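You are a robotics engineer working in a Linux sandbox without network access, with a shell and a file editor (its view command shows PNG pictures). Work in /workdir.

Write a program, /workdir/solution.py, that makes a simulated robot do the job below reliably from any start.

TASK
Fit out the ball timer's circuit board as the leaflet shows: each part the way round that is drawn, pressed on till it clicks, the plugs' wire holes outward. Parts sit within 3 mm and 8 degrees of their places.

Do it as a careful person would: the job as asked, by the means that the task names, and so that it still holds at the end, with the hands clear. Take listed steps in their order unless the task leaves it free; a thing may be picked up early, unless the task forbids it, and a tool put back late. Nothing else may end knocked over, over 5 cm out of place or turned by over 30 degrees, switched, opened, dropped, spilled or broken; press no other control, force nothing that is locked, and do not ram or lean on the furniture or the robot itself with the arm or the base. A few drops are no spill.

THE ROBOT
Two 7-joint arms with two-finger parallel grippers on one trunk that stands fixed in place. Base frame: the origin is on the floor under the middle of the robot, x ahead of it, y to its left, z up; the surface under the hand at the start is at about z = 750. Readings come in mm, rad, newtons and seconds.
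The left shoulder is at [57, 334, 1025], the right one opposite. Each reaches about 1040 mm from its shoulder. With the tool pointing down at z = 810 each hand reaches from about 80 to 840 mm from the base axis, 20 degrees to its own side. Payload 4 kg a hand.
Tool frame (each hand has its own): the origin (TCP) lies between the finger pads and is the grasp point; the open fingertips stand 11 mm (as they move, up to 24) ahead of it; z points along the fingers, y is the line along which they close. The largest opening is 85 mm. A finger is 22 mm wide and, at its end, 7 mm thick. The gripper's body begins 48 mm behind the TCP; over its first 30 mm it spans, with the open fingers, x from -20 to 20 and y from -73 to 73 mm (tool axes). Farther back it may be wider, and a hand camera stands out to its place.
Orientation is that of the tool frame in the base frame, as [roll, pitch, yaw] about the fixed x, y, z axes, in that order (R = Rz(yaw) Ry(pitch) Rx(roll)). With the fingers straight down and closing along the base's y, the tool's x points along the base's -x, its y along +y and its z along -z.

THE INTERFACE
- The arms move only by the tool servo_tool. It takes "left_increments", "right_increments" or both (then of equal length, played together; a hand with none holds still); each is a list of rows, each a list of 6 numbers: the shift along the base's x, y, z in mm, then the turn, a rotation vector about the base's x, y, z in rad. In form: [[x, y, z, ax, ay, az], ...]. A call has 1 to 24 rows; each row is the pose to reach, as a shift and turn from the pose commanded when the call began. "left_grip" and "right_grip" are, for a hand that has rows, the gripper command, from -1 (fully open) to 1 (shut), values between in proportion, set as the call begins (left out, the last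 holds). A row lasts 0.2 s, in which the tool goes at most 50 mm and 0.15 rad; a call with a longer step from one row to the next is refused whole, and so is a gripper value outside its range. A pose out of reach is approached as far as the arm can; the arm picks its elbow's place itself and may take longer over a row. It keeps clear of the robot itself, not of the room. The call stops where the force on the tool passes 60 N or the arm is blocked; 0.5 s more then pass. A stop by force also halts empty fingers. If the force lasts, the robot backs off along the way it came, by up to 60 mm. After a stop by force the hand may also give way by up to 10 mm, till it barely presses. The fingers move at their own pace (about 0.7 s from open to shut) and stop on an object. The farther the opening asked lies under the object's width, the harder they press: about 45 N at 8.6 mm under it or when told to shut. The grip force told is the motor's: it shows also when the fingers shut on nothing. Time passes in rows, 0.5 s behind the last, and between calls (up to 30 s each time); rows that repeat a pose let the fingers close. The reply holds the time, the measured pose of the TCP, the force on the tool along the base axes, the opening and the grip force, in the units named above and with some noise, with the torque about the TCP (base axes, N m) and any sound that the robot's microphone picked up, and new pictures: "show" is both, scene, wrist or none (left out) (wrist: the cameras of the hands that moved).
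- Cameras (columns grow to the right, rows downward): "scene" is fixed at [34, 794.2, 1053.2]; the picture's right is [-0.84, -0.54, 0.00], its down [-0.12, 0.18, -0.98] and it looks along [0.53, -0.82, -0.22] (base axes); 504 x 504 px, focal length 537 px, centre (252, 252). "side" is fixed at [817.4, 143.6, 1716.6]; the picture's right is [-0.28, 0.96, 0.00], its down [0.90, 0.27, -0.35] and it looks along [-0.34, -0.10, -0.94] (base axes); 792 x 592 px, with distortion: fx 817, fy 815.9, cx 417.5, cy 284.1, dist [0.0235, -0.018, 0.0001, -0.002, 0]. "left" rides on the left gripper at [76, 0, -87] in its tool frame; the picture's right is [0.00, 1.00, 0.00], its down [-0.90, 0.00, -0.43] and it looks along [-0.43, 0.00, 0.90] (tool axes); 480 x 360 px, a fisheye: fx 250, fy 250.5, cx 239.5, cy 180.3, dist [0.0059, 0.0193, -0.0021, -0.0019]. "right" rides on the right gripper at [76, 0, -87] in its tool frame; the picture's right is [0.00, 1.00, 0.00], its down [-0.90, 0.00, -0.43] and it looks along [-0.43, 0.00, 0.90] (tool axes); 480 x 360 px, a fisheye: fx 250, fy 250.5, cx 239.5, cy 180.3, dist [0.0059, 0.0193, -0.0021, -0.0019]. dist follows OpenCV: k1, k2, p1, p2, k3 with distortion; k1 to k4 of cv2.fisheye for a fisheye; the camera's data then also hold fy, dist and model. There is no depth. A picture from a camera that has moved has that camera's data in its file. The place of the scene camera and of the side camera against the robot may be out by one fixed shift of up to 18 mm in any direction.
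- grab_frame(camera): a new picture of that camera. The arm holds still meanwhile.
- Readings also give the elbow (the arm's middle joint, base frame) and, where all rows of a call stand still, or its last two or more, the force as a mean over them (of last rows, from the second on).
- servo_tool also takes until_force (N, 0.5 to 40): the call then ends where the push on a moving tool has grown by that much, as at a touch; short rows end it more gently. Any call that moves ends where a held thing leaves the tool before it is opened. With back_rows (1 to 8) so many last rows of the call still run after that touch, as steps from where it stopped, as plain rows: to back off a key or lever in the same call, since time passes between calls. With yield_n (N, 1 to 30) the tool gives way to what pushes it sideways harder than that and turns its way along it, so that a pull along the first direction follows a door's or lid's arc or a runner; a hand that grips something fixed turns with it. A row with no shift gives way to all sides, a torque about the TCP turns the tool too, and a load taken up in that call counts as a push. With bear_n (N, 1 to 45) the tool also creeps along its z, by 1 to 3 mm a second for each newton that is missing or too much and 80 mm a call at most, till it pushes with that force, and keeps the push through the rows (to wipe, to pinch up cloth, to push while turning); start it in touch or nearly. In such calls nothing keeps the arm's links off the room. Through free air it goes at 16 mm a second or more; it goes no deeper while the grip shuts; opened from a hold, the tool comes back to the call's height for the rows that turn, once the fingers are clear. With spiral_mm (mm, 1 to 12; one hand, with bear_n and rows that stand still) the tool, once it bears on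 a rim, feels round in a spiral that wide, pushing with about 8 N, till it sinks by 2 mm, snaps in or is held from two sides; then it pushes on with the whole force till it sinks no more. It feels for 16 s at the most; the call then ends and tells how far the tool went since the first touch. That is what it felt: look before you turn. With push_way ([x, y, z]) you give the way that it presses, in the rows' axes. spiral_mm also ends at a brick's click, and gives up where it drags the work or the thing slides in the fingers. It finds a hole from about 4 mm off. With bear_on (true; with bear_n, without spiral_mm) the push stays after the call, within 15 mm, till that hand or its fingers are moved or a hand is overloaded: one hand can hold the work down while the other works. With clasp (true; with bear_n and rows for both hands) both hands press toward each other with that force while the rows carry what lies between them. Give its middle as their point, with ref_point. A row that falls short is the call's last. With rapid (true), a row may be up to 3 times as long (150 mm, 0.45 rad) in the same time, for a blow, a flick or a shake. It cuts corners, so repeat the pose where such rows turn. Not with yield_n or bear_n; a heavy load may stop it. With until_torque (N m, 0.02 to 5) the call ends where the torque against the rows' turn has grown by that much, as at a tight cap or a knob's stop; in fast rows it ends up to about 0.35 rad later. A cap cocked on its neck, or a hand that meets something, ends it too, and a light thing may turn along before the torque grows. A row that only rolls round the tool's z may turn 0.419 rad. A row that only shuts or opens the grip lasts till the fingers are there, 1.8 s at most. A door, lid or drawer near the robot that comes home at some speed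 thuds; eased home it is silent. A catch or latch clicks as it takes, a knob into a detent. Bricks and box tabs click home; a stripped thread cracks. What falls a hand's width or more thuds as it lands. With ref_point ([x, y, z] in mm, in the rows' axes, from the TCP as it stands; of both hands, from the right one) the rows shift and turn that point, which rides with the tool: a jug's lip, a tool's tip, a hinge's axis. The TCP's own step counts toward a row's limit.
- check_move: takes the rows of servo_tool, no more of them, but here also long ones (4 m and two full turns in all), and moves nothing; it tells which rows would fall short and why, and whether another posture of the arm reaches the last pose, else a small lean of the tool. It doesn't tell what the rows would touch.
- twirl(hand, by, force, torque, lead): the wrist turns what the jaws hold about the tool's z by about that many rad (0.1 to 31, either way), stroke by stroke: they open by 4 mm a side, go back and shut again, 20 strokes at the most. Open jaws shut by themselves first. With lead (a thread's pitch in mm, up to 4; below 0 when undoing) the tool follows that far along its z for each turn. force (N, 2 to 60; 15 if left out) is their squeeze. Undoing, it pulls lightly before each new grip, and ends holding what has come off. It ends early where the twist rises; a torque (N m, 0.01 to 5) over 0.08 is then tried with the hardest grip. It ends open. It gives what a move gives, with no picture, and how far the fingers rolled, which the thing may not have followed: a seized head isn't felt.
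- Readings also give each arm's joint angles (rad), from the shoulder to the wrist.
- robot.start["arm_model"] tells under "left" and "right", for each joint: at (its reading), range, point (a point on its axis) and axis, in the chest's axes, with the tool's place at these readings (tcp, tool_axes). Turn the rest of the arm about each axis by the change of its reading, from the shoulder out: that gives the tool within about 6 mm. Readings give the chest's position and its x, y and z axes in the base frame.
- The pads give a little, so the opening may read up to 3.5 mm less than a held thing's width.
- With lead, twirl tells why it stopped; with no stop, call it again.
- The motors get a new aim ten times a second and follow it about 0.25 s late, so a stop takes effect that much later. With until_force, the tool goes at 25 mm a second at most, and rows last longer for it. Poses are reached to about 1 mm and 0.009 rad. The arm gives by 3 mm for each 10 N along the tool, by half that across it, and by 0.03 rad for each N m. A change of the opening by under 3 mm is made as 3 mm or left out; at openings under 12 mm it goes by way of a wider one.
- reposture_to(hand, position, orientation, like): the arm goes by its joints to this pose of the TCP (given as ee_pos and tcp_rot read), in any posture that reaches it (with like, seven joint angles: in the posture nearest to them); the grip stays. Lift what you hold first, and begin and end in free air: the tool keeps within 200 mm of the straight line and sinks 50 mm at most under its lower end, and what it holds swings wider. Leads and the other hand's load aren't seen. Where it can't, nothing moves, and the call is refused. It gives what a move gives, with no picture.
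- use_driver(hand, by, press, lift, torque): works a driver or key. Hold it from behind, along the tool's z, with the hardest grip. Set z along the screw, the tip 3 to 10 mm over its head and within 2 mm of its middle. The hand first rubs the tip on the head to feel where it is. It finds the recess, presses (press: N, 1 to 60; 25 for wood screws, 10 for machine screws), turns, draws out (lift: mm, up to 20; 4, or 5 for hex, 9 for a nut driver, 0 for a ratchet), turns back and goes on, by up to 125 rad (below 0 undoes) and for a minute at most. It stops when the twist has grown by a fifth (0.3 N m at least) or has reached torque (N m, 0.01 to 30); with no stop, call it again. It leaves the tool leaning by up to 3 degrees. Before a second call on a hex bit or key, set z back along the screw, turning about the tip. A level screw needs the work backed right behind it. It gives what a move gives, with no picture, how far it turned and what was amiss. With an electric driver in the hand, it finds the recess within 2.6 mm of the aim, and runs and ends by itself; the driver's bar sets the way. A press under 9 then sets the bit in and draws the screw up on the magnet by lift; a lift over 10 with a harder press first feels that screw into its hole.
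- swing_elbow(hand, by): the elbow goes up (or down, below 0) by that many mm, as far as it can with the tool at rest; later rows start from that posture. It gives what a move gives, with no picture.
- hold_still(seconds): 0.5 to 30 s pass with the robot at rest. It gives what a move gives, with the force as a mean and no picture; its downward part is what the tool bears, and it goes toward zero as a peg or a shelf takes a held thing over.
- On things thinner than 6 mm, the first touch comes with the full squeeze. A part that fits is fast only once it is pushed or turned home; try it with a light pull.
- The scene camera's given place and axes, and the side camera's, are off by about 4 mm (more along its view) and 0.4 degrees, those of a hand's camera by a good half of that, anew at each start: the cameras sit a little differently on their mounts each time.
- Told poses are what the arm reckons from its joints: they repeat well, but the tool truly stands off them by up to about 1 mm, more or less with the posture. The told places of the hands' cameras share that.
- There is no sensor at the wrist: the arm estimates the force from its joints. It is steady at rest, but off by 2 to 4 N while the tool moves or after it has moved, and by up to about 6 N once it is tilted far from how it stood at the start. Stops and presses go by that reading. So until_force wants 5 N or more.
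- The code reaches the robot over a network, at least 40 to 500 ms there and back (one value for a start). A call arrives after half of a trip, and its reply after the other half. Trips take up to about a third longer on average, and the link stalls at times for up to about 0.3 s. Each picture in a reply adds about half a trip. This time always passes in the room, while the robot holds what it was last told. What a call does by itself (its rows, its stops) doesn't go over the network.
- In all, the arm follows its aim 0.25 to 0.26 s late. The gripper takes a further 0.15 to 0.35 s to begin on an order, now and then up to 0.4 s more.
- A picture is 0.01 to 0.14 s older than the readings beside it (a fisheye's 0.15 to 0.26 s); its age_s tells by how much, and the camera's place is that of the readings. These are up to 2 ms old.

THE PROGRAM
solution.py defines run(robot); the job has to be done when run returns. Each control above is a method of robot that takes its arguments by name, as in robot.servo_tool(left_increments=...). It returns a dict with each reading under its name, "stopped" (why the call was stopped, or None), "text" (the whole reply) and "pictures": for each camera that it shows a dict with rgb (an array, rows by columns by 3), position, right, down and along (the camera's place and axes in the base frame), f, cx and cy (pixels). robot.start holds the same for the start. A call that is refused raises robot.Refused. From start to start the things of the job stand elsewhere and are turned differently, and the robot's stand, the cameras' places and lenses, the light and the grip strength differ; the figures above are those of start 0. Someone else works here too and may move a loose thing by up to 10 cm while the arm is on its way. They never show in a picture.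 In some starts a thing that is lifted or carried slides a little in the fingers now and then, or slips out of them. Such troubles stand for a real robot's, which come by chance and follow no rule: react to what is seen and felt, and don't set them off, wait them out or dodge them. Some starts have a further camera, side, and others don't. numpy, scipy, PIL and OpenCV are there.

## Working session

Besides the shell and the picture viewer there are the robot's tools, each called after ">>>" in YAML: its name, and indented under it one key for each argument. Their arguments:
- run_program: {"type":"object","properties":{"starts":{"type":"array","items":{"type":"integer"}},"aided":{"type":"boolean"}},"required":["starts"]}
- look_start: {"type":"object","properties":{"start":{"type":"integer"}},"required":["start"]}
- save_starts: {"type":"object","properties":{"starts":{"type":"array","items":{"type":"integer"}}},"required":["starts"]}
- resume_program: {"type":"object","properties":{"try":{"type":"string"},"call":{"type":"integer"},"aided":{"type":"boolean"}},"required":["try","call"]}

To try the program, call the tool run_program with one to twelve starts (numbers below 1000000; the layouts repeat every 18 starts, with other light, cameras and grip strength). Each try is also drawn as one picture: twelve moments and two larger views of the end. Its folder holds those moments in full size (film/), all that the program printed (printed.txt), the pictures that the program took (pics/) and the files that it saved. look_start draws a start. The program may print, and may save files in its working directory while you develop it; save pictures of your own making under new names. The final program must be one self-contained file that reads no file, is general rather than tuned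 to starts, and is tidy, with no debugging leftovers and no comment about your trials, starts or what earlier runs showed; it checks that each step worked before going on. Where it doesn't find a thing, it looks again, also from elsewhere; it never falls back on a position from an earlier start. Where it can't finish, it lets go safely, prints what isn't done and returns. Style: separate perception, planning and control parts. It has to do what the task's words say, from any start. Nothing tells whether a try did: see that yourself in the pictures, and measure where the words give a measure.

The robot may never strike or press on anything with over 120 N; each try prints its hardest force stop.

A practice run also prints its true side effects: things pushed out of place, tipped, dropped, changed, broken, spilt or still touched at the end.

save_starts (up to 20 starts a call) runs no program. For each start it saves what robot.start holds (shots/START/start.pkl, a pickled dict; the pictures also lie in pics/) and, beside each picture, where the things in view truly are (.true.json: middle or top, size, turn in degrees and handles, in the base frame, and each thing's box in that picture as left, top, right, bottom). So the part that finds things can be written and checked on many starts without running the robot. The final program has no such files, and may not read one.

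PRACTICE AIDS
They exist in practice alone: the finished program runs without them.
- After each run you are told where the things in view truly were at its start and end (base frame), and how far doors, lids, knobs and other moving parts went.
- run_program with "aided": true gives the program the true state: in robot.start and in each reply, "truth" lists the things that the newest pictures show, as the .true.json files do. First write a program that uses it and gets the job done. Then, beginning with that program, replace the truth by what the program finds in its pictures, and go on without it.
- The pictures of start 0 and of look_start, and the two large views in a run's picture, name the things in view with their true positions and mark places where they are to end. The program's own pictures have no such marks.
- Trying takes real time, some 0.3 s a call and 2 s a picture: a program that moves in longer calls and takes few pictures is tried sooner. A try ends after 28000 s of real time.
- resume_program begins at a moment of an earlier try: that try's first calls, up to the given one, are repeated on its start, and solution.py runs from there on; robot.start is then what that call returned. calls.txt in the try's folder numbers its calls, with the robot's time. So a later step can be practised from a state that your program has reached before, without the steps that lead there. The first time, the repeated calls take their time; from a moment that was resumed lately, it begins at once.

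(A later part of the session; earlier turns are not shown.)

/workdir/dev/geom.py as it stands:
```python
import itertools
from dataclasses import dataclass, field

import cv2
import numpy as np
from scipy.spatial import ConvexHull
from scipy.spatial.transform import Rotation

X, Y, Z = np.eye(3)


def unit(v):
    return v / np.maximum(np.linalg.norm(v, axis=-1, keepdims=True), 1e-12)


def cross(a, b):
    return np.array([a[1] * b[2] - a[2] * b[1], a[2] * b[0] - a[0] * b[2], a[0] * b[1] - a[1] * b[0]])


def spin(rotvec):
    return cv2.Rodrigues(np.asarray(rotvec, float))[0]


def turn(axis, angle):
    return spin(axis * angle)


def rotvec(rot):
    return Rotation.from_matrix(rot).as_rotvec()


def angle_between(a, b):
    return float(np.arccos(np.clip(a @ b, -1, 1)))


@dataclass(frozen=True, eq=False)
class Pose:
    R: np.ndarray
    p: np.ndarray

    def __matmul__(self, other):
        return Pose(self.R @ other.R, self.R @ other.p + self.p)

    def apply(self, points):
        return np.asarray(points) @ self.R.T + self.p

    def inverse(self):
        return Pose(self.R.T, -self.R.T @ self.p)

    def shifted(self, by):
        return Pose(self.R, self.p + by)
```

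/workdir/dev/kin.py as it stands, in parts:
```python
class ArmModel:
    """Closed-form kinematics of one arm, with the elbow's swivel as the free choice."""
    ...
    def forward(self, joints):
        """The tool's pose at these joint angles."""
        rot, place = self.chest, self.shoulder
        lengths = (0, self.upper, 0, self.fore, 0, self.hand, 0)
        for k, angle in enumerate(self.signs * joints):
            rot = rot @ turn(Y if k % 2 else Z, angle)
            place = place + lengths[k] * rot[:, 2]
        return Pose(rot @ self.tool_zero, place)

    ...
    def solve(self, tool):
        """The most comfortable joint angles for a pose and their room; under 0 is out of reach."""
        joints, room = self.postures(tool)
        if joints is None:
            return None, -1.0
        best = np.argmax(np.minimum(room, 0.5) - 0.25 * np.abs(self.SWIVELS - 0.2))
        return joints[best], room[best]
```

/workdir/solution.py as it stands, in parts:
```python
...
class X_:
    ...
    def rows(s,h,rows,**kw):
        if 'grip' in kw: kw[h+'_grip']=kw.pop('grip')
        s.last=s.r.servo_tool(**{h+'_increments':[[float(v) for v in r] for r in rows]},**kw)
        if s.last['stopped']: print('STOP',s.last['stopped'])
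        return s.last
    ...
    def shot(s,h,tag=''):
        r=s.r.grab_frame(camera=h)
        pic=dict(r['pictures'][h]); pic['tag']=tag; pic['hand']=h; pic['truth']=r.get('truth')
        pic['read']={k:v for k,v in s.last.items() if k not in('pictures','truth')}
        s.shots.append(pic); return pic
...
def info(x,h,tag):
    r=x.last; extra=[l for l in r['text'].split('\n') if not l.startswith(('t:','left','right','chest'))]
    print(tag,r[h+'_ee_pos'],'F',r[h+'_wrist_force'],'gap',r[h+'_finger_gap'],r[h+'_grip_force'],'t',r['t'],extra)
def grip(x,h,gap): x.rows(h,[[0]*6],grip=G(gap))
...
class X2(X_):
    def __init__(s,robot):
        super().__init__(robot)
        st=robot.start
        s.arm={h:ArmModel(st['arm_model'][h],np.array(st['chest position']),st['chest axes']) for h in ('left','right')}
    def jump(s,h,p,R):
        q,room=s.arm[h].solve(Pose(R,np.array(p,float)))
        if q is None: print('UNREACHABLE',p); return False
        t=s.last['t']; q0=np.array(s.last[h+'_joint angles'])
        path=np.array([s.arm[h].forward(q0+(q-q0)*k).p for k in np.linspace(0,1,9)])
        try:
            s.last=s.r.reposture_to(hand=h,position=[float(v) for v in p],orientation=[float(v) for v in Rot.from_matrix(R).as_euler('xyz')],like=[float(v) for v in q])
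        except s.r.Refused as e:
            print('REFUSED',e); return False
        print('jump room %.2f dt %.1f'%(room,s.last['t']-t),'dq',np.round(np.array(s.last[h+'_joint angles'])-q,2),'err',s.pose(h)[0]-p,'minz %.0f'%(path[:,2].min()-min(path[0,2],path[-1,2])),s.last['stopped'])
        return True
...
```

View /tmp/s.png

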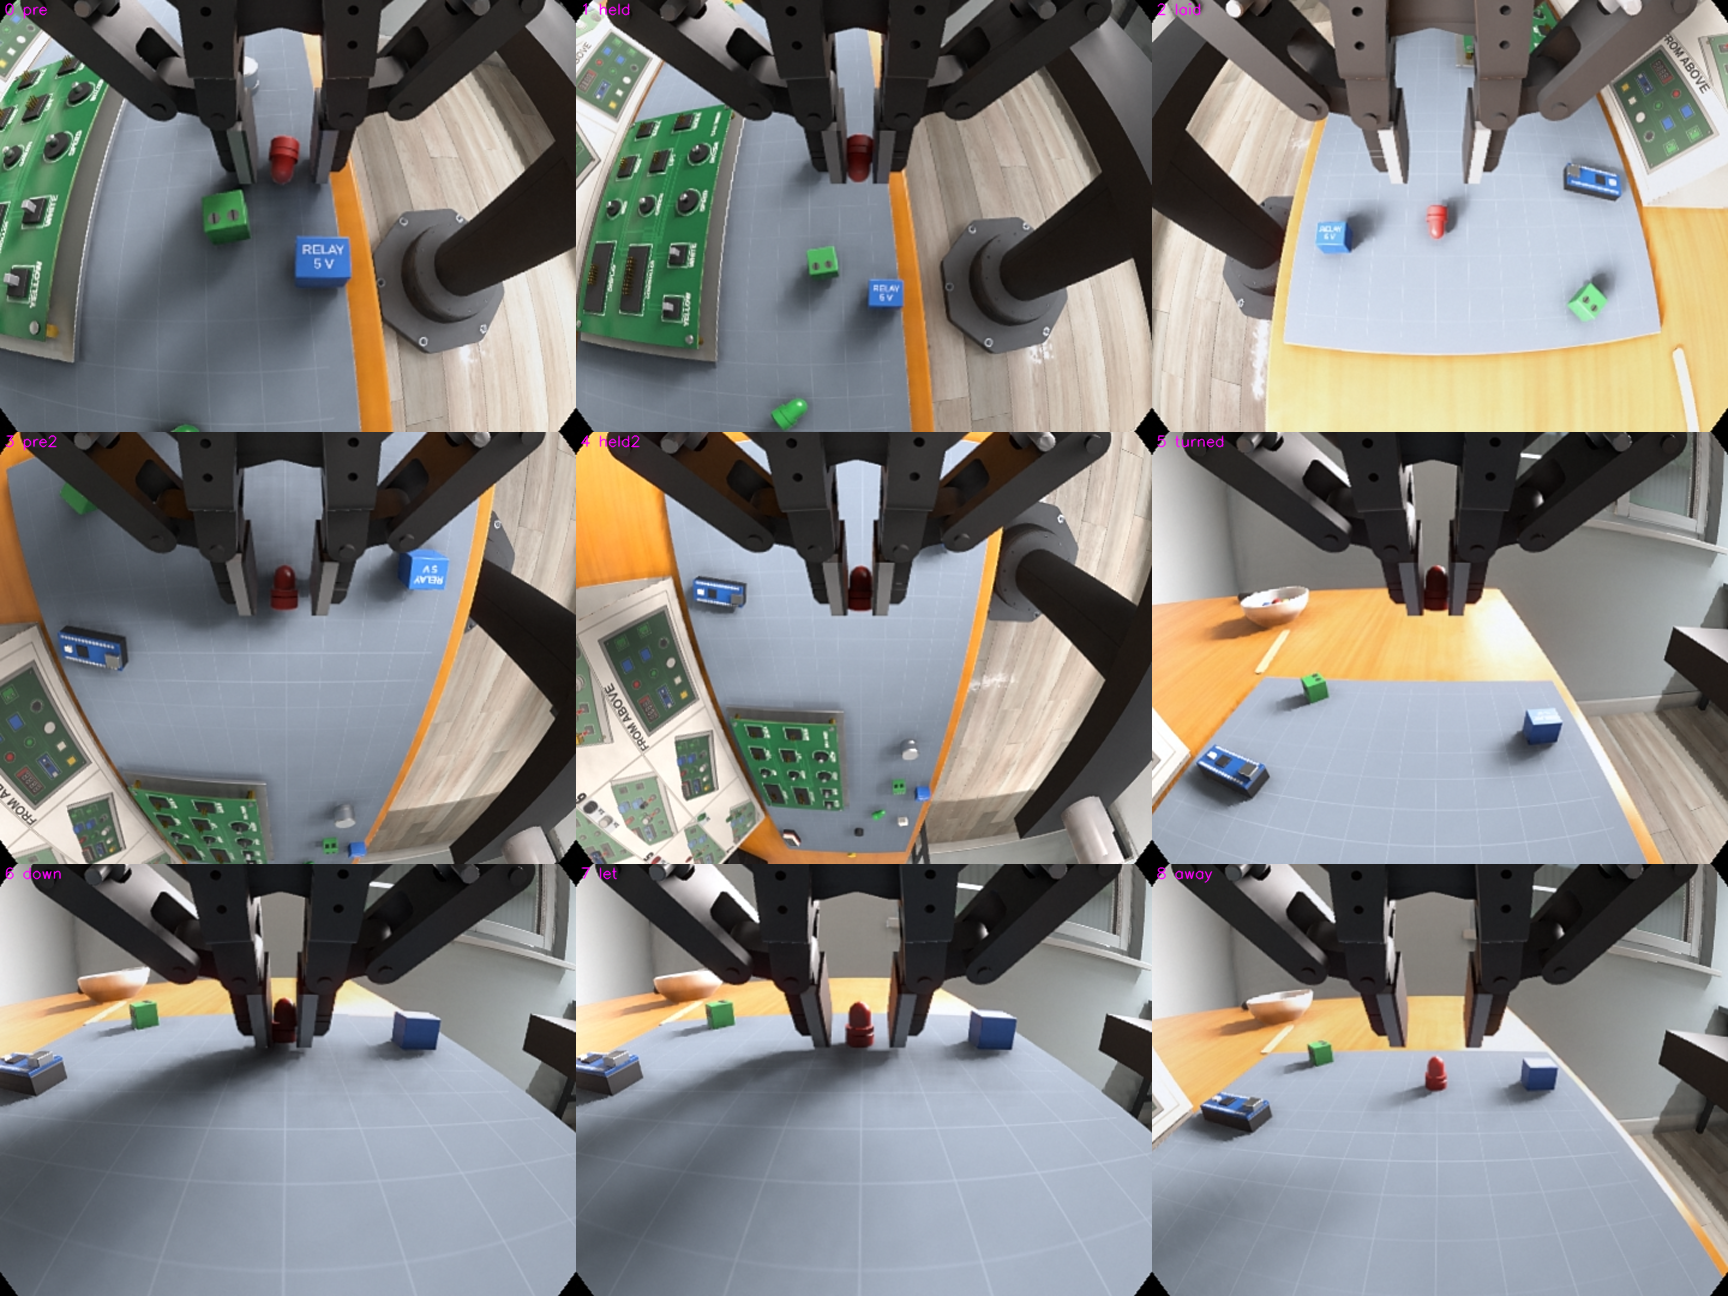

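```bash
cd /workdir; cat > dev/hand.py <<'EOF'
DOWN = np.diag([-1.0, 1.0, -1.0])
CAMERA = np.array([76.0, 0.0, -87.0])
SIGHT = unit(np.array([-0.33, 0.0, 0.94]))
OPEN = 85.0
PAD_HALF = 11.0


def tip_reach(gap):
    """How far the fingertips stand ahead of the TCP at an opening."""
    return np.sqrt(57.15 ** 2 - (gap / 2 - 4.9) ** 2) - 33.3


def aimed(heading, lean):
    """Tool orientation with the camera's side toward `heading` and the fingers leaning that way."""
    return turn(Z, heading + np.pi) @ turn(Y, lean) @ DOWN


def lattice(xs, ys, zs):
    return np.array(list(itertools.product(xs, ys, zs)), float)


def finger_points(gap):
    """Points on both fingers, in the tool frame."""
    one = np.vstack([lattice(np.linspace(-11, 11, 7), (0, 3.5, 7), (0, -5, -11, -18, -26)),
                     lattice((-8, -3, 3, 8), (10, 13), (-4, -11, -18, -26))]) + [0, gap / 2, tip_reach(gap)]
    return np.vstack([one, one * [1, -1, 1]])


def body_points(gap):
    """Points on the linkage, the gripper's body, the camera and the wrist, in the tool frame."""
    knuckle, joint = np.array([0, 68, -72]), np.array([0, gap / 2 + 27, tip_reach(gap) - 47])
    spine = [joint + (knuckle - joint) * k for k in np.linspace(0, 1, 5)]
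    spine += [[0, gap / 2 + y, tip_reach(gap) + z] for y, z in ((0, -36), (13, -36), (20, -42))]
    linkage = (np.array(spine)[:, None] + lattice((-18, -6, 6, 18), [0], [0])).reshape(-1, 3)
    round_ = np.linspace(0, 2 * np.pi, 18, endpoint=False)
    rings = [np.c_[r * np.cos(round_), r * np.sin(round_), np.full(18, z)]
             for r, z in ((38, -100), (38, -115), (38, -130), (40, -160), (44, -220), (50, -310))]
    across = (-15, -5, 5, 15)
    return np.vstack([linkage, linkage * [1, -1, 1], *rings,
                      lattice((-56, -44, -32), across, (-82, -95, -108, -120)),
                      *[lattice([x], across, [z]) for x, z in ((62, -94), (76, -87), (90, -81), (99, -104))],
                      lattice((60, 80), np.linspace(-48, 48, 7), (-142, -168))])


EOF
cat > dev/camera.py <<'EOF'
class View:
    """One picture of a hand camera, with the camera's pose in the base frame."""

    def __init__(self, picture, tool, gap, correction=None):
        told = Pose(np.array([picture["right"], picture["down"], picture["along"]]).T, np.array(picture["position"]))
        self.told, self.tool, self.gap = told, tool, gap
        self.camera = told @ correction if correction else told
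        self.rgb = np.asarray(picture["rgb"], np.float32)
        self.focal = np.array([picture["f"], picture.get("fy", picture["f"])])
        self.centre = np.array([picture["cx"], picture["cy"]])
        self.dist = picture["dist"]

    def project(self, points):
        q = (points - self.camera.p) @ self.camera.R
        radius = np.maximum(np.hypot(q[..., 0], q[..., 1]), 1e-9)
        theta = np.arctan2(radius, q[..., 2])
        k, t2 = self.dist, np.minimum(theta * theta, 2.5)
        bent = theta * (1 + t2 * (k[0] + t2 * (k[1] + t2 * (k[2] + t2 * k[3]))))
        return self.centre + self.focal * q[..., :2] * (bent / radius)[..., None]


EOF
cat > dev/control.py <<'EOF'
class Link:
    """The robot with its latest readings."""

    def __init__(self, robot):
        self.robot, self.readings = robot, robot.start

    def call(self, tool, **arguments):
        reply = getattr(self.robot, tool)(**arguments)
        if "t" in reply:
            self.readings = reply
        return reply


class Arm:
    """Moves one arm, its gripper and its camera."""

    ROW_SHIFT, ROW_TURN, ROWS = 45.0, 0.13, 20

    def __init__(self, link, name):
        start = link.robot.start
        self.link, self.name, self.correction = link, name, None
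        self.model = ArmModel(start["arm_model"][name], np.array(start["chest position"]), start["chest axes"])

    def read(self, what):
        return np.array(self.link.readings[self.name + "_" + what], float)

    @property
    def pose(self):
        return Pose(Rotation.from_euler("xyz", self.read("tcp_rot")).as_matrix(), self.read("ee_pos"))

    @property
    def gap(self):
        return float(self.read("finger_gap"))

    def servo(self, rows, gap=None, **options):
        options[self.name + "_increments"] = np.asarray(rows, float).tolist()
        if gap is not None:
            options[self.name + "_grip"] = float(np.clip(1 - 2 * gap / OPEN, -1, 1))
        return self.link.call("servo_tool", **options)

    def follow(self, path, **options):
        """Goes through closely spaced poses; False where the arm stopped or fell short."""
        for first in range(0, len(path), self.ROWS):
            here, rows = self.pose, [np.zeros(6)]
            for pose in path[first:first + self.ROWS]:
                row = np.r_[pose.p - here.p, rotvec(pose.R @ here.R.T)]
                step = row - rows[-1]
                count = int(np.ceil(max(np.linalg.norm(step[:3]) / 49, np.linalg.norm(step[3:]) / 0.148, 1e-6)))
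                rows += list(np.linspace(rows[-1], row, count + 1)[1:])
            reply = self.servo((rows[1:] + rows[-1:])[:24], **options)
            if reply["stopped"]:
                return False
        return self.is_at(path[-1], 4)

    def is_at(self, goal, within):
        here = self.pose
        return np.linalg.norm(here.p - goal.p) < within and np.linalg.norm(rotvec(here.R @ goal.R.T)) < within / 100

    def move(self, goal, step=ROW_SHIFT, **options):
        """Goes to a pose in a straight line."""
        here = self.pose
        shift, swing = goal.p - here.p, rotvec(goal.R @ here.R.T)
        count = int(np.ceil(max(np.linalg.norm(shift) / step, np.linalg.norm(swing) / self.ROW_TURN, 1e-6)))
        return self.follow([Pose(spin(swing * k) @ here.R, here.p + shift * k)
                            for k in np.linspace(0, 1, count + 1)[1:]], **options)

    def reposture(self, goal, joints):
        try:
            self.link.call("reposture_to", hand=self.name, position=goal.p.tolist(), like=joints.tolist(),
                           orientation=Rotation.from_matrix(goal.R).as_euler("xyz").tolist())
        except self.link.robot.Refused:
            return False
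        return self.is_at(goal, 4)

    def travel(self, goal, height, **options):
        """Rises to a height, crosses over to above the goal in a comfortable posture and comes down to it."""
        here, joints = self.pose, self.read("joint angles")
        start = here.shifted(Z * max(0, height - here.p[2]))
        end = goal.shifted(Z * max(0, height - goal.p[2]))
        wanted, _ = self.model.solve(end)
        if wanted is None:
            return False
        count = int(np.ceil(max(np.linalg.norm(end.p - start.p) / self.ROW_SHIFT, 2)))
        while True:
            steps = np.linspace(0, 1, count + 1)
            turns = [self.model.forward(joints + (wanted - joints) * k).R for k in steps]
            if max(np.linalg.norm(rotvec(b @ a.T)) for a, b in zip(turns, turns[1:])) <= self.ROW_TURN:
                break
            count += 2
        rise = np.linspace(here.p, start.p, int(np.ceil((start.p[2] - here.p[2]) / self.ROW_SHIFT)) + 1)[1:]
        path = [Pose(here.R, p) for p in rise]
        path += [Pose(rot, start.p + (end.p - start.p) * k) for rot, k in zip(turns[1:-1], steps[1:-1])]
        arrived = self.follow(path + [end], **options)
        if self.link.readings["stopped"]:
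            return False
        if not arrived or np.abs(self.read("joint angles") - wanted).max() > 0.9:
            print('   tidy', arrived, np.round(self.read("joint angles") - wanted, 2))
            arrived = self.reposture(end, wanted) or arrived
        return arrived and (end.p[2] == goal.p[2] or self.move(goal))

    def picture(self):
        picture = self.link.call("grab_frame", camera=self.name)["pictures"][self.name]
        return View(picture, self.pose, self.gap, self.correction)


EOF
cat > dev/log.py <<'EOF'
import pickle, time
np.set_printoptions(suppress=True, precision=2, linewidth=160)
SHOTS = []
def install_log(robot):
    raw = Link.call
    def call(self, tool, **a):
        r = raw(self, tool, **a)
        if tool == 'grab_frame':
            pic = dict(r['pictures'][a['camera']]); pic.update(hand=a['camera'], tag=TAG[0], truth=r.get('truth'),
                read={k: v for k, v in self.readings.items() if k not in ('pictures', 'truth', 'arm_model', 'text')})
            SHOTS.append(pic)
        return r
    Link.call = call
TAG = ['']
def dump(): pickle.dump(SHOTS, open('shots.pkl', 'wb'))
EOF
cat > dev/c1.py <<'EOF'
def viewpoint(arm, target, distance, avoid=None):
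    best = None; q0 = arm.read('joint angles')
    radial = np.arctan2(*(target - arm.model.shoulder)[1::-1])
    for dh in np.radians(np.arange(-135, 136, 45)):
        for lean in np.radians([0, 15, 30, 45]):
            R = aimed(radial + dh, lean); P = Pose(R, target - distance * R @ SIGHT - R @ CAMERA)
            sol = [arm.model.solve(P.shifted(R[:, 1] * s)) for s in (-60, 60)]
            room = min(r for q, r in sol)
            if room < 0.15: continue
            pts = P.apply(body_points(85)); u = pts[:, 0] - BOARD[0] + 60*abs(R[0,1])
            if (pts[:, 2] < 765 + 1.5 * (u - 83)).any(): continue
            cost = np.abs(sol[0][0] - q0).max() * .2 - min(room, .5) + abs(lean) * .5
            if avoid is not None: cost -= np.linalg.norm(R @ SIGHT - avoid) * 3
            if best is None or cost < best[0]: best = cost, P
    return best and best[1]

def run(robot):
    global BOARD
    t0 = time.time(); install_log(robot); link = Link(robot)
    arms = {h: Arm(link, h) for h in ('left', 'right')}
    def park(a): print('park', a.travel(Pose(aimed(0, 0), np.array([330, 540 * a.model.side, 1060])), 1000))
    park(arms['left'])
    T = {}
    def note():
        for t in SHOTS[-1]['truth'] or []:
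            T[t['name'], tuple(np.round(np.array(t.get('centre', [0]*3)) / 4))] = t
    for t in robot.start['truth']: T[t['name'], tuple(np.round(np.array(t.get('centre', [0]*3)) / 4))] = t
    for h in ('right', 'left'):
        a = arms[h]; sg = a.model.side
        def above(c):
            R = aimed(0, np.radians(25)); return Pose(R, np.array(c, float) - R @ CAMERA)
        if h == 'right':
            TAG[0] = 'find'; print(a.travel(above([600, -40, 1100]), 950)); a.picture(); note()
            b = [t for t in T.values() if t['name'] == 'timer circuit board']
            BOARD = np.array(b[0]['centre'] if b else [740, 0, 770.]); print('board', b)
        for v in (95, 285):
            TAG[0] = 'survey'; print('survey', a.travel(above([BOARD[0] - 120, BOARD[1] + sg * v, 1047]), 900)); a.picture(); note()
        items = {}
        for t in T.values():
            if 'size' in t and max(t['size']) < 52 and t['name'].split()[-1] in ('module', 'relay', 'lamp', 'buzzer', 'knob', 'cap', 'plug') and (t['centre'][1] > 0) == (sg > 0):
                if not any(np.linalg.norm(np.array(t['centre']) - o['centre']) < 8 for o in items.values()): items[len(items)] = t
        for t in sorted(items.values(), key=lambda t: -abs(t['centre'][1])):
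            c = np.array(t['centre']); odd = t['tilt'] not in (0, 104) or t['foot_top_z'][0] < 752; avoid = None
            for k in range(2 if odd else 1):
                P = viewpoint(a, c, 175, avoid)
                if P is None: print('no view', t); continue
                avoid = P.R @ SIGHT; TAG[0] = t['name']
                ok = a.travel(P.shifted(P.R[:, 1] * 60), 840); a.picture(); SHOTS[-1]['target'] = t
                ok2 = a.move(P.shifted(P.R[:, 1] * -60)); a.picture(); SHOTS[-1]['target'] = t
                if not (ok and ok2): print('short', t['name'], ok, ok2, link.readings['stopped'])
        if h == 'right': park(a)
    dump(); print('real', time.time() - t0)
EOF
cat dev/geom.py dev/kin.py > /tmp/a.py; (cat dev/geom.py dev/hand.py dev/kin.py; echo; echo; cat dev/camera.py dev/control.py dev/log.py dev/c1.py) > solution.py; python3 -c "import solution"
```

```text
(no output)
```

>>> run_program:
  starts: [19,26]
  aided: true

```text
start 19: the program ran to its end; ended at 99 s after 69 calls; force stops 0; side effects: none; picture: runs/010_start19/film.png
truly, at the start (base frame, mm): display module middle [634.0, 262.0, 763.0], turned 23.0 degrees; controller module middle [598.0, -319.0, 764.0], turned 15.0 degrees; relay middle [547.0, -368.0, 765.0], turned 96.0 degrees; relay middle [596.0, -195.0, 765.0], turned 30.0 degrees; red lamp middle [646.0, 194.0, 763.0], turned -4.0 degrees; green lamp middle [555.0, -406.0, 763.0], turned 14.0 degrees; buzzer middle [588.0, -123.0, 763.0], turned -124.0 degrees; speed knob middle [547.0, 146.0, 765.0], turned 88.0 degrees; yellow button cap middle [607.0, -245.0, 762.0], turned 52.0 degrees; white button cap middle [605.0, -25.0, 762.0], turned 58.0 degrees; terminal plug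 middle [624.0, -278.0, 764.0], turned -51.0 degrees; terminal plug middle [746.0, -263.0, 764.0], turned 130.0 degrees; grey work board middle [640.0, -90.0, 753.0], turned -90.0 degrees; timer circuit board middle [690.0, -90.0, 770.0], turned -90.0 degrees
truly, at the end (base frame, mm): display module middle [634.0, 262.0, 763.0], turned 23.0 degrees; controller module middle [598.0, -319.0, 764.0], turned 15.0 degrees; relay middle [547.0, -368.0, 765.0], turned 96.0 degrees; relay middle [596.0, -195.0, 765.0], turned 30.0 degrees; red lamp middle [646.0, 194.0, 763.0], turned -4.0 degrees; green lamp middle [555.0, -406.0, 763.0], turned 14.0 degrees; buzzer middle [588.0, -123.0, 763.0], turned -124.0 degrees; speed knob middle [547.0, 146.0, 765.0], turned 88.0 degrees; yellow button cap middle [607.0, -245.0, 762.0], turned 52.0 degrees; white button cap middle [605.0, -25.0, 762.0], turned 58.0 degrees; terminal plug middle [624.0, -278.0, 764.0], turned -51.0 degrees; terminal plug middle [746.0, -263.0, 764.0], turned 130.0 degrees; grey work board middle [640.0, -90.0, 753.0], turned -90.0 degrees; timer circuit board middle [690.0, -90.0, 770.0], turned -90.0 degrees
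truly, parts that move: carrying handle turns from 0 (shut) to 90 (open) degrees: 0 at the start, 0 to 0 on the way, 0 at the end; ctrl key slides from 0 (shut) to 2 (open) mm: -0 at the start, -0 to -0 on the way, -0 at the end; fn key slides from 0 (shut) to 2 (open) mm: -0 at the start, -0 to -0 on the way, -0 at the end; alt key slides from 0 (shut) to 2 (open) mm: -0 at the start, -0 to -0 on the way, -0 at the end; space key slides from 0 (shut) to 2 (open) mm: -0 at the start, -0 to -0 on the way, -0 at the end; left arrow key slides from 0 (shut) to 2 (open) mm: -0 at the start, -0 to -0 on the way, -0 at the end; up arrow key slides from 0 (shut) to 2 (open) mm: -0 at the start, -0 to -0 on the way, -0 at the end
   tidy True [ 0.88 -0.06  1.02 -0.   -0.13 -0.01  0.16]
park True
True
board [{'name': 'timer circuit board', 'centre': [690.0, -90.0, 770.0], 'size': [200.0, 126.0, 26.0], 'yaw': -90.0, 'tilt': 0, 'foot_top_z': [757.0, 783.0]}]
survey True
   tidy True [ 0.63 -0.2   0.9  -0.01 -0.83 -0.21  0.77]
survey True
park True
survey True
survey True
real 98.96311116218567

start 26: the program ran to its end; ended at 102 s after 78 calls; force stops 0; side effects: none; picture: runs/010_start26/film.png
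truly, at the start (base frame, mm): display module middle [735.0, 78.0, 765.0], turned 55.0 degrees; controller module middle [640.0, -401.0, 764.0], turned 101.0 degrees; relay middle [672.0, -165.0, 765.0], turned -101.0 degrees; relay middle [696.0, -98.0, 765.0], turned -30.0 degrees; red lamp middle [732.0, 282.0, 756.0], turned -17.0 degrees; green lamp middle [684.0, -247.0, 763.0], turned 6.0 degrees; buzzer middle [788.0, 277.0, 756.0], turned 63.0 degrees; speed knob middle [650.0, 32.0, 765.0], turned -100.0 degrees; yellow button cap middle [654.0, -121.0, 762.0], turned 28.0 degrees; white button cap middle [678.0, 223.0, 762.0], turned -154.0 degrees; terminal plug middle [709.0, -410.0, 764.0], turned 96.0 degrees; terminal plug middle [762.0, -401.0, 764.0], turned -109.0 degrees; grey work board middle [740.0, -90.0, 753.0], turned -90.0 degrees; timer circuit board middle [790.0, -90.0, 770.0], turned -90.0 degrees
truly, at the end (base frame, mm): display module middle [735.0, 78.0, 765.0], turned 55.0 degrees; controller module middle [640.0, -401.0, 764.0], turned 101.0 degrees; relay middle [672.0, -165.0, 765.0], turned -101.0 degrees; relay middle [696.0, -98.0, 765.0], turned -30.0 degrees; red lamp middle [732.0, 282.0, 756.0], turned -17.0 degrees; green lamp middle [684.0, -247.0, 763.0], turned 6.0 degrees; buzzer middle [788.0, 277.0, 756.0], turned 63.0 degrees; speed knob middle [650.0, 32.0, 765.0], turned -100.0 degrees; yellow button cap middle [654.0, -121.0, 762.0], turned 28.0 degrees; white button cap middle [678.0, 223.0, 762.0], turned -154.0 degrees; terminal plug middle [709.0, -410.0, 764.0], turned 96.0 degrees; terminal plug middle [762.0, -401.0, 764.0], turned -109.0 degrees; grey work board middle [740.0, -90.0, 753.0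], turned -90.0 degrees; timer circuit board middle [790.0, -90.0, 770.0], turned -90.0 degrees; ball timer leaflet middle [972.0, -120.0, 883.0], turned -90.0 degrees; carrying handle middle [1027.0, 242.0, 793.0], turned to 0.0 degrees (shut 0.0, open 90.0)
truly, parts that move: ctrl key slides from 0 (shut) to 2 (open) mm: -0 at the start, -0 to -0 on the way, -0 at the end; fn key slides from 0 (shut) to 2 (open) mm: -0 at the start, -0 to -0 on the way, -0 at the end; alt key slides from 0 (shut) to 2 (open) mm: -0 at the start, -0 to -0 on the way, -0 at the end; carrying handle turns from 0 (shut) to 90 (open) degrees: 0 at the start, 0 to 0 on the way, 0 at the end; left shift key slides from 0 (shut) to 2 (open) mm: -0 at the start, -0 to -0 on the way, -0 at the end
   tidy True [ 1.03 -0.06  1.18  0.01 -0.14 -0.01  0.17]
park True
True
board [{'name': 'timer circuit board', 'centre': [790.0, -90.0, 770.0], 'size': [200.0, 126.0, 26.0], 'yaw': -90.0, 'tilt': 0, 'foot_top_z': [757.0, 783.0]}]
survey True
survey True
   tidy True [ 0.92 -0.06  1.07  0.   -0.14 -0.01  0.17]
park True
survey True
survey True
   tidy True [ 0.86 -0.11  1.53  0.02  0.77 -1.18 -1.36]
real 104.81330966949463
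```

```bash
cd /workdir; ls; ls dev runs; wc -l dev/*.py; cat dev/geom.py dev/hand.py dev/kin.py
```

```text
dev
pics
runs
shots
solution.py
start0
dev:
c1.py
cam.py
camera.py
control.py
e1.py
e2.py
e3.py
e4.py
e5.py
e6.py
e7.py
e8.py
fitboard.py
geom.py
hand.py
kin.py
log.py
mk.sh
sheet.py
swivel.py
x2.py
xlib.py

runs:
002_start0
003_start0
004_start0
005_start0
006_start0
007_start8
008_start0
009_start0
010_start19
010_start26
   52 dev/c1.py
   20 dev/cam.py
   21 dev/camera.py
  105 dev/control.py
   15 dev/e1.py
   24 dev/e2.py
   22 dev/e3.py
   29 dev/e4.py
   15 dev/e5.py
   15 dev/e6.py
   12 dev/e7.py
   25 dev/e8.py
   46 dev/fitboard.py
   53 dev/geom.py
   44 dev/hand.py
   67 dev/kin.py
   15 dev/log.py
   14 dev/sheet.py
   11 dev/swivel.py
   23 dev/x2.py
   54 dev/xlib.py
  682 total
import itertools
from dataclasses import dataclass, field

import cv2
import numpy as np
from scipy.spatial import ConvexHull
from scipy.spatial.transform import Rotation

X, Y, Z = np.eye(3)


def unit(v):
    return v / np.maximum(np.linalg.norm(v, axis=-1, keepdims=True), 1e-12)


def cross(a, b):
    return np.array([a[1] * b[2] - a[2] * b[1], a[2] * b[0] - a[0] * b[2], a[0] * b[1] - a[1] * b[0]])


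def spin(rotvec):
    return cv2.Rodrigues(np.asarray(rotvec, float))[0]


def turn(axis, angle):
    return spin(axis * angle)


def rotvec(rot):
    return Rotation.from_matrix(rot).as_rotvec()


def angle_between(a, b):
    return float(np.arccos(np.clip(a @ b, -1, 1)))


@dataclass(frozen=True, eq=False)
class Pose:
    R: np.ndarray
    p: np.ndarray

    def __matmul__(self, other):
        return Pose(self.R @ other.R, self.R @ other.p + self.p)

    def apply(self, points):
        return np.asarray(points) @ self.R.T + self.p

    def inverse(self):
        return Pose(self.R.T, -self.R.T @ self.p)

    def shifted(self, by):
        return Pose(self.R, self.p + by)


DOWN = np.diag([-1.0, 1.0, -1.0])
CAMERA = np.array([76.0, 0.0, -87.0])
SIGHT = unit(np.array([-0.33, 0.0, 0.94]))
OPEN = 85.0
PAD_HALF = 11.0


def tip_reach(gap):
    """How far the fingertips stand ahead of the TCP at an opening."""
    return np.sqrt(57.15 ** 2 - (gap / 2 - 4.9) ** 2) - 33.3


def aimed(heading, lean):
    """Tool orientation with the camera's side toward `heading` and the fingers leaning that way."""
    return turn(Z, heading + np.pi) @ turn(Y, lean) @ DOWN


def lattice(xs, ys, zs):
    return np.array(list(itertools.product(xs, ys, zs)), float)


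def finger_points(gap):
    """Points on both fingers, in the tool frame."""
    one = np.vstack([lattice(np.linspace(-11, 11, 7), (0, 3.5, 7), (0, -5, -11, -18, -26)),
                     lattice((-8, -3, 3, 8), (10, 13), (-4, -11, -18, -26))]) + [0, gap / 2, tip_reach(gap)]
    return np.vstack([one, one * [1, -1, 1]])


def body_points(gap):
    """Points on the linkage, the gripper's body, the camera and the wrist, in the tool frame."""
    knuckle, joint = np.array([0, 68, -72]), np.array([0, gap / 2 + 27, tip_reach(gap) - 47])
    spine = [joint + (knuckle - joint) * k for k in np.linspace(0, 1, 5)]
    spine += [[0, gap / 2 + y, tip_reach(gap) + z] for y, z in ((0, -36), (13, -36), (20, -42))]
    linkage = (np.array(spine)[:, None] + lattice((-18, -6, 6, 18), [0], [0])).reshape(-1, 3)
    round_ = np.linspace(0, 2 * np.pi, 18, endpoint=False)
    rings = [np.c_[r * np.cos(round_), r * np.sin(round_), np.full(18, z)]
             for r, z in ((38, -100), (38, -115), (38, -130), (40, -160), (44, -220), (50, -310))]
    across = (-15, -5, 5, 15)
    return np.vstack([linkage, linkage * [1, -1, 1], *rings,
                      lattice((-56, -44, -32), across, (-82, -95, -108, -120)),
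                      *[lattice([x], across, [z]) for x, z in ((62, -94), (76, -87), (90, -81), (99, -104))],
                      lattice((60, 80), np.linspace(-48, 48, 7), (-142, -168))])


class ArmModel:
    """Closed-form kinematics of one arm, with the elbow's swivel as the free choice."""

    SWIVELS = np.radians(np.arange(-30, 61, 10))

    def __init__(self, model, chest_position, chest_axes):
        rot, shift, axes, points = np.eye(3), np.zeros(3), [], []
        for angle, point, axis in zip(model["at"], np.array(model["point"]), np.array(model["axis"])):
            axes.append(rot @ axis)
            points.append(rot @ point + shift)
            back = Rotation.from_rotvec(-angle * unit(axis)).as_matrix()
            shift, rot = shift + rot @ (point - back @ point), rot @ back
        self.signs = np.sign(np.sum(axes, axis=1))
        self.limits = np.array(model["range"])
        self.tool_zero = rot @ np.array(model["tool_axes"]).T
        self.upper, self.fore = points[3][2] - points[1][2], points[5][2] - points[3][2]
        self.hand = (rot @ model["tcp"] + shift)[2] - points[5][2]
        self.chest = np.array(chest_axes).T
        self.shoulder = chest_position + self.chest @ [points[0][0], points[0][1], points[1][2]]
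        self.side = np.sign(points[0][1])

    def forward(self, joints):
        """The tool's pose at these joint angles."""
        rot, place = self.chest, self.shoulder
        lengths = (0, self.upper, 0, self.fore, 0, self.hand, 0)
        for k, angle in enumerate(self.signs * joints):
            rot = rot @ turn(Y if k % 2 else Z, angle)
            place = place + lengths[k] * rot[:, 2]
        return Pose(rot @ self.tool_zero, place)

    def postures(self, tool):
        """Joint angles for each swivel, and how much room each leaves to limits and singular postures."""
        reach = self.chest.T @ (tool.p - self.hand * tool.R[:, 2] - self.shoulder)
        length = np.linalg.norm(reach)
        slack = self.upper + self.fore - length
        if slack <= 0 or length < 250:
            return None, np.full(len(self.SWIVELS), -1.0)
        along = reach / length
        up = unit(Z - along[2] * along)
        out = self.side * cross(up, along)
        ahead = (length ** 2 + self.upper ** 2 - self.fore ** 2) / (2 * length)
        swing = np.outer(np.cos(self.SWIVELS), up) + np.outer(np.sin(self.SWIVELS), out)
        elbow = ahead * along + np.sqrt(self.upper ** 2 - ahead ** 2) * swing
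        first, second = elbow / self.upper, (reach - elbow) / self.fore
        wanted = self.chest.T @ tool.R @ self.tool_zero.T
        links = [np.broadcast_to(v, first.shape) for v in (Z, first, second, wanted[:, 2])]
        hinges = [np.cross(a, b) for a, b in zip(links, links[1:])]
        hinges = [np.broadcast_to(Y, first.shape), *hinges, np.broadcast_to(wanted[:, 1], first.shape)]
        joints = np.empty((len(first), 7))
        for k in range(4):
            a, b = hinges[k], hinges[k + 1]
            joints[:, 2 * k] = np.arctan2((np.cross(a, b) * links[k]).sum(1), (a * b).sum(1))
        for k in range(3):
            joints[:, 2 * k + 1] = np.arccos(np.clip((links[k] * links[k + 1]).sum(1), -1, 1))
        joints *= self.signs
        room = np.minimum(joints - self.limits[:, 0], self.limits[:, 1] - joints)
        room[:, 3] = min(slack / 60, room[0, 3])
        room[:, 5] = np.minimum(room[:, 5], joints[:, 5] - 0.15)
        return joints, room.min(1)

    def solve(self, tool):
        """The most comfortable joint angles for a pose and their room; under 0 is out of reach."""
        joints, room = self.postures(tool)
        if joints is None:
            return None, -1.0
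        best = np.argmax(np.minimum(room, 0.5) - 0.25 * np.abs(self.SWIVELS - 0.2))
        return joints[best], room[best]
```

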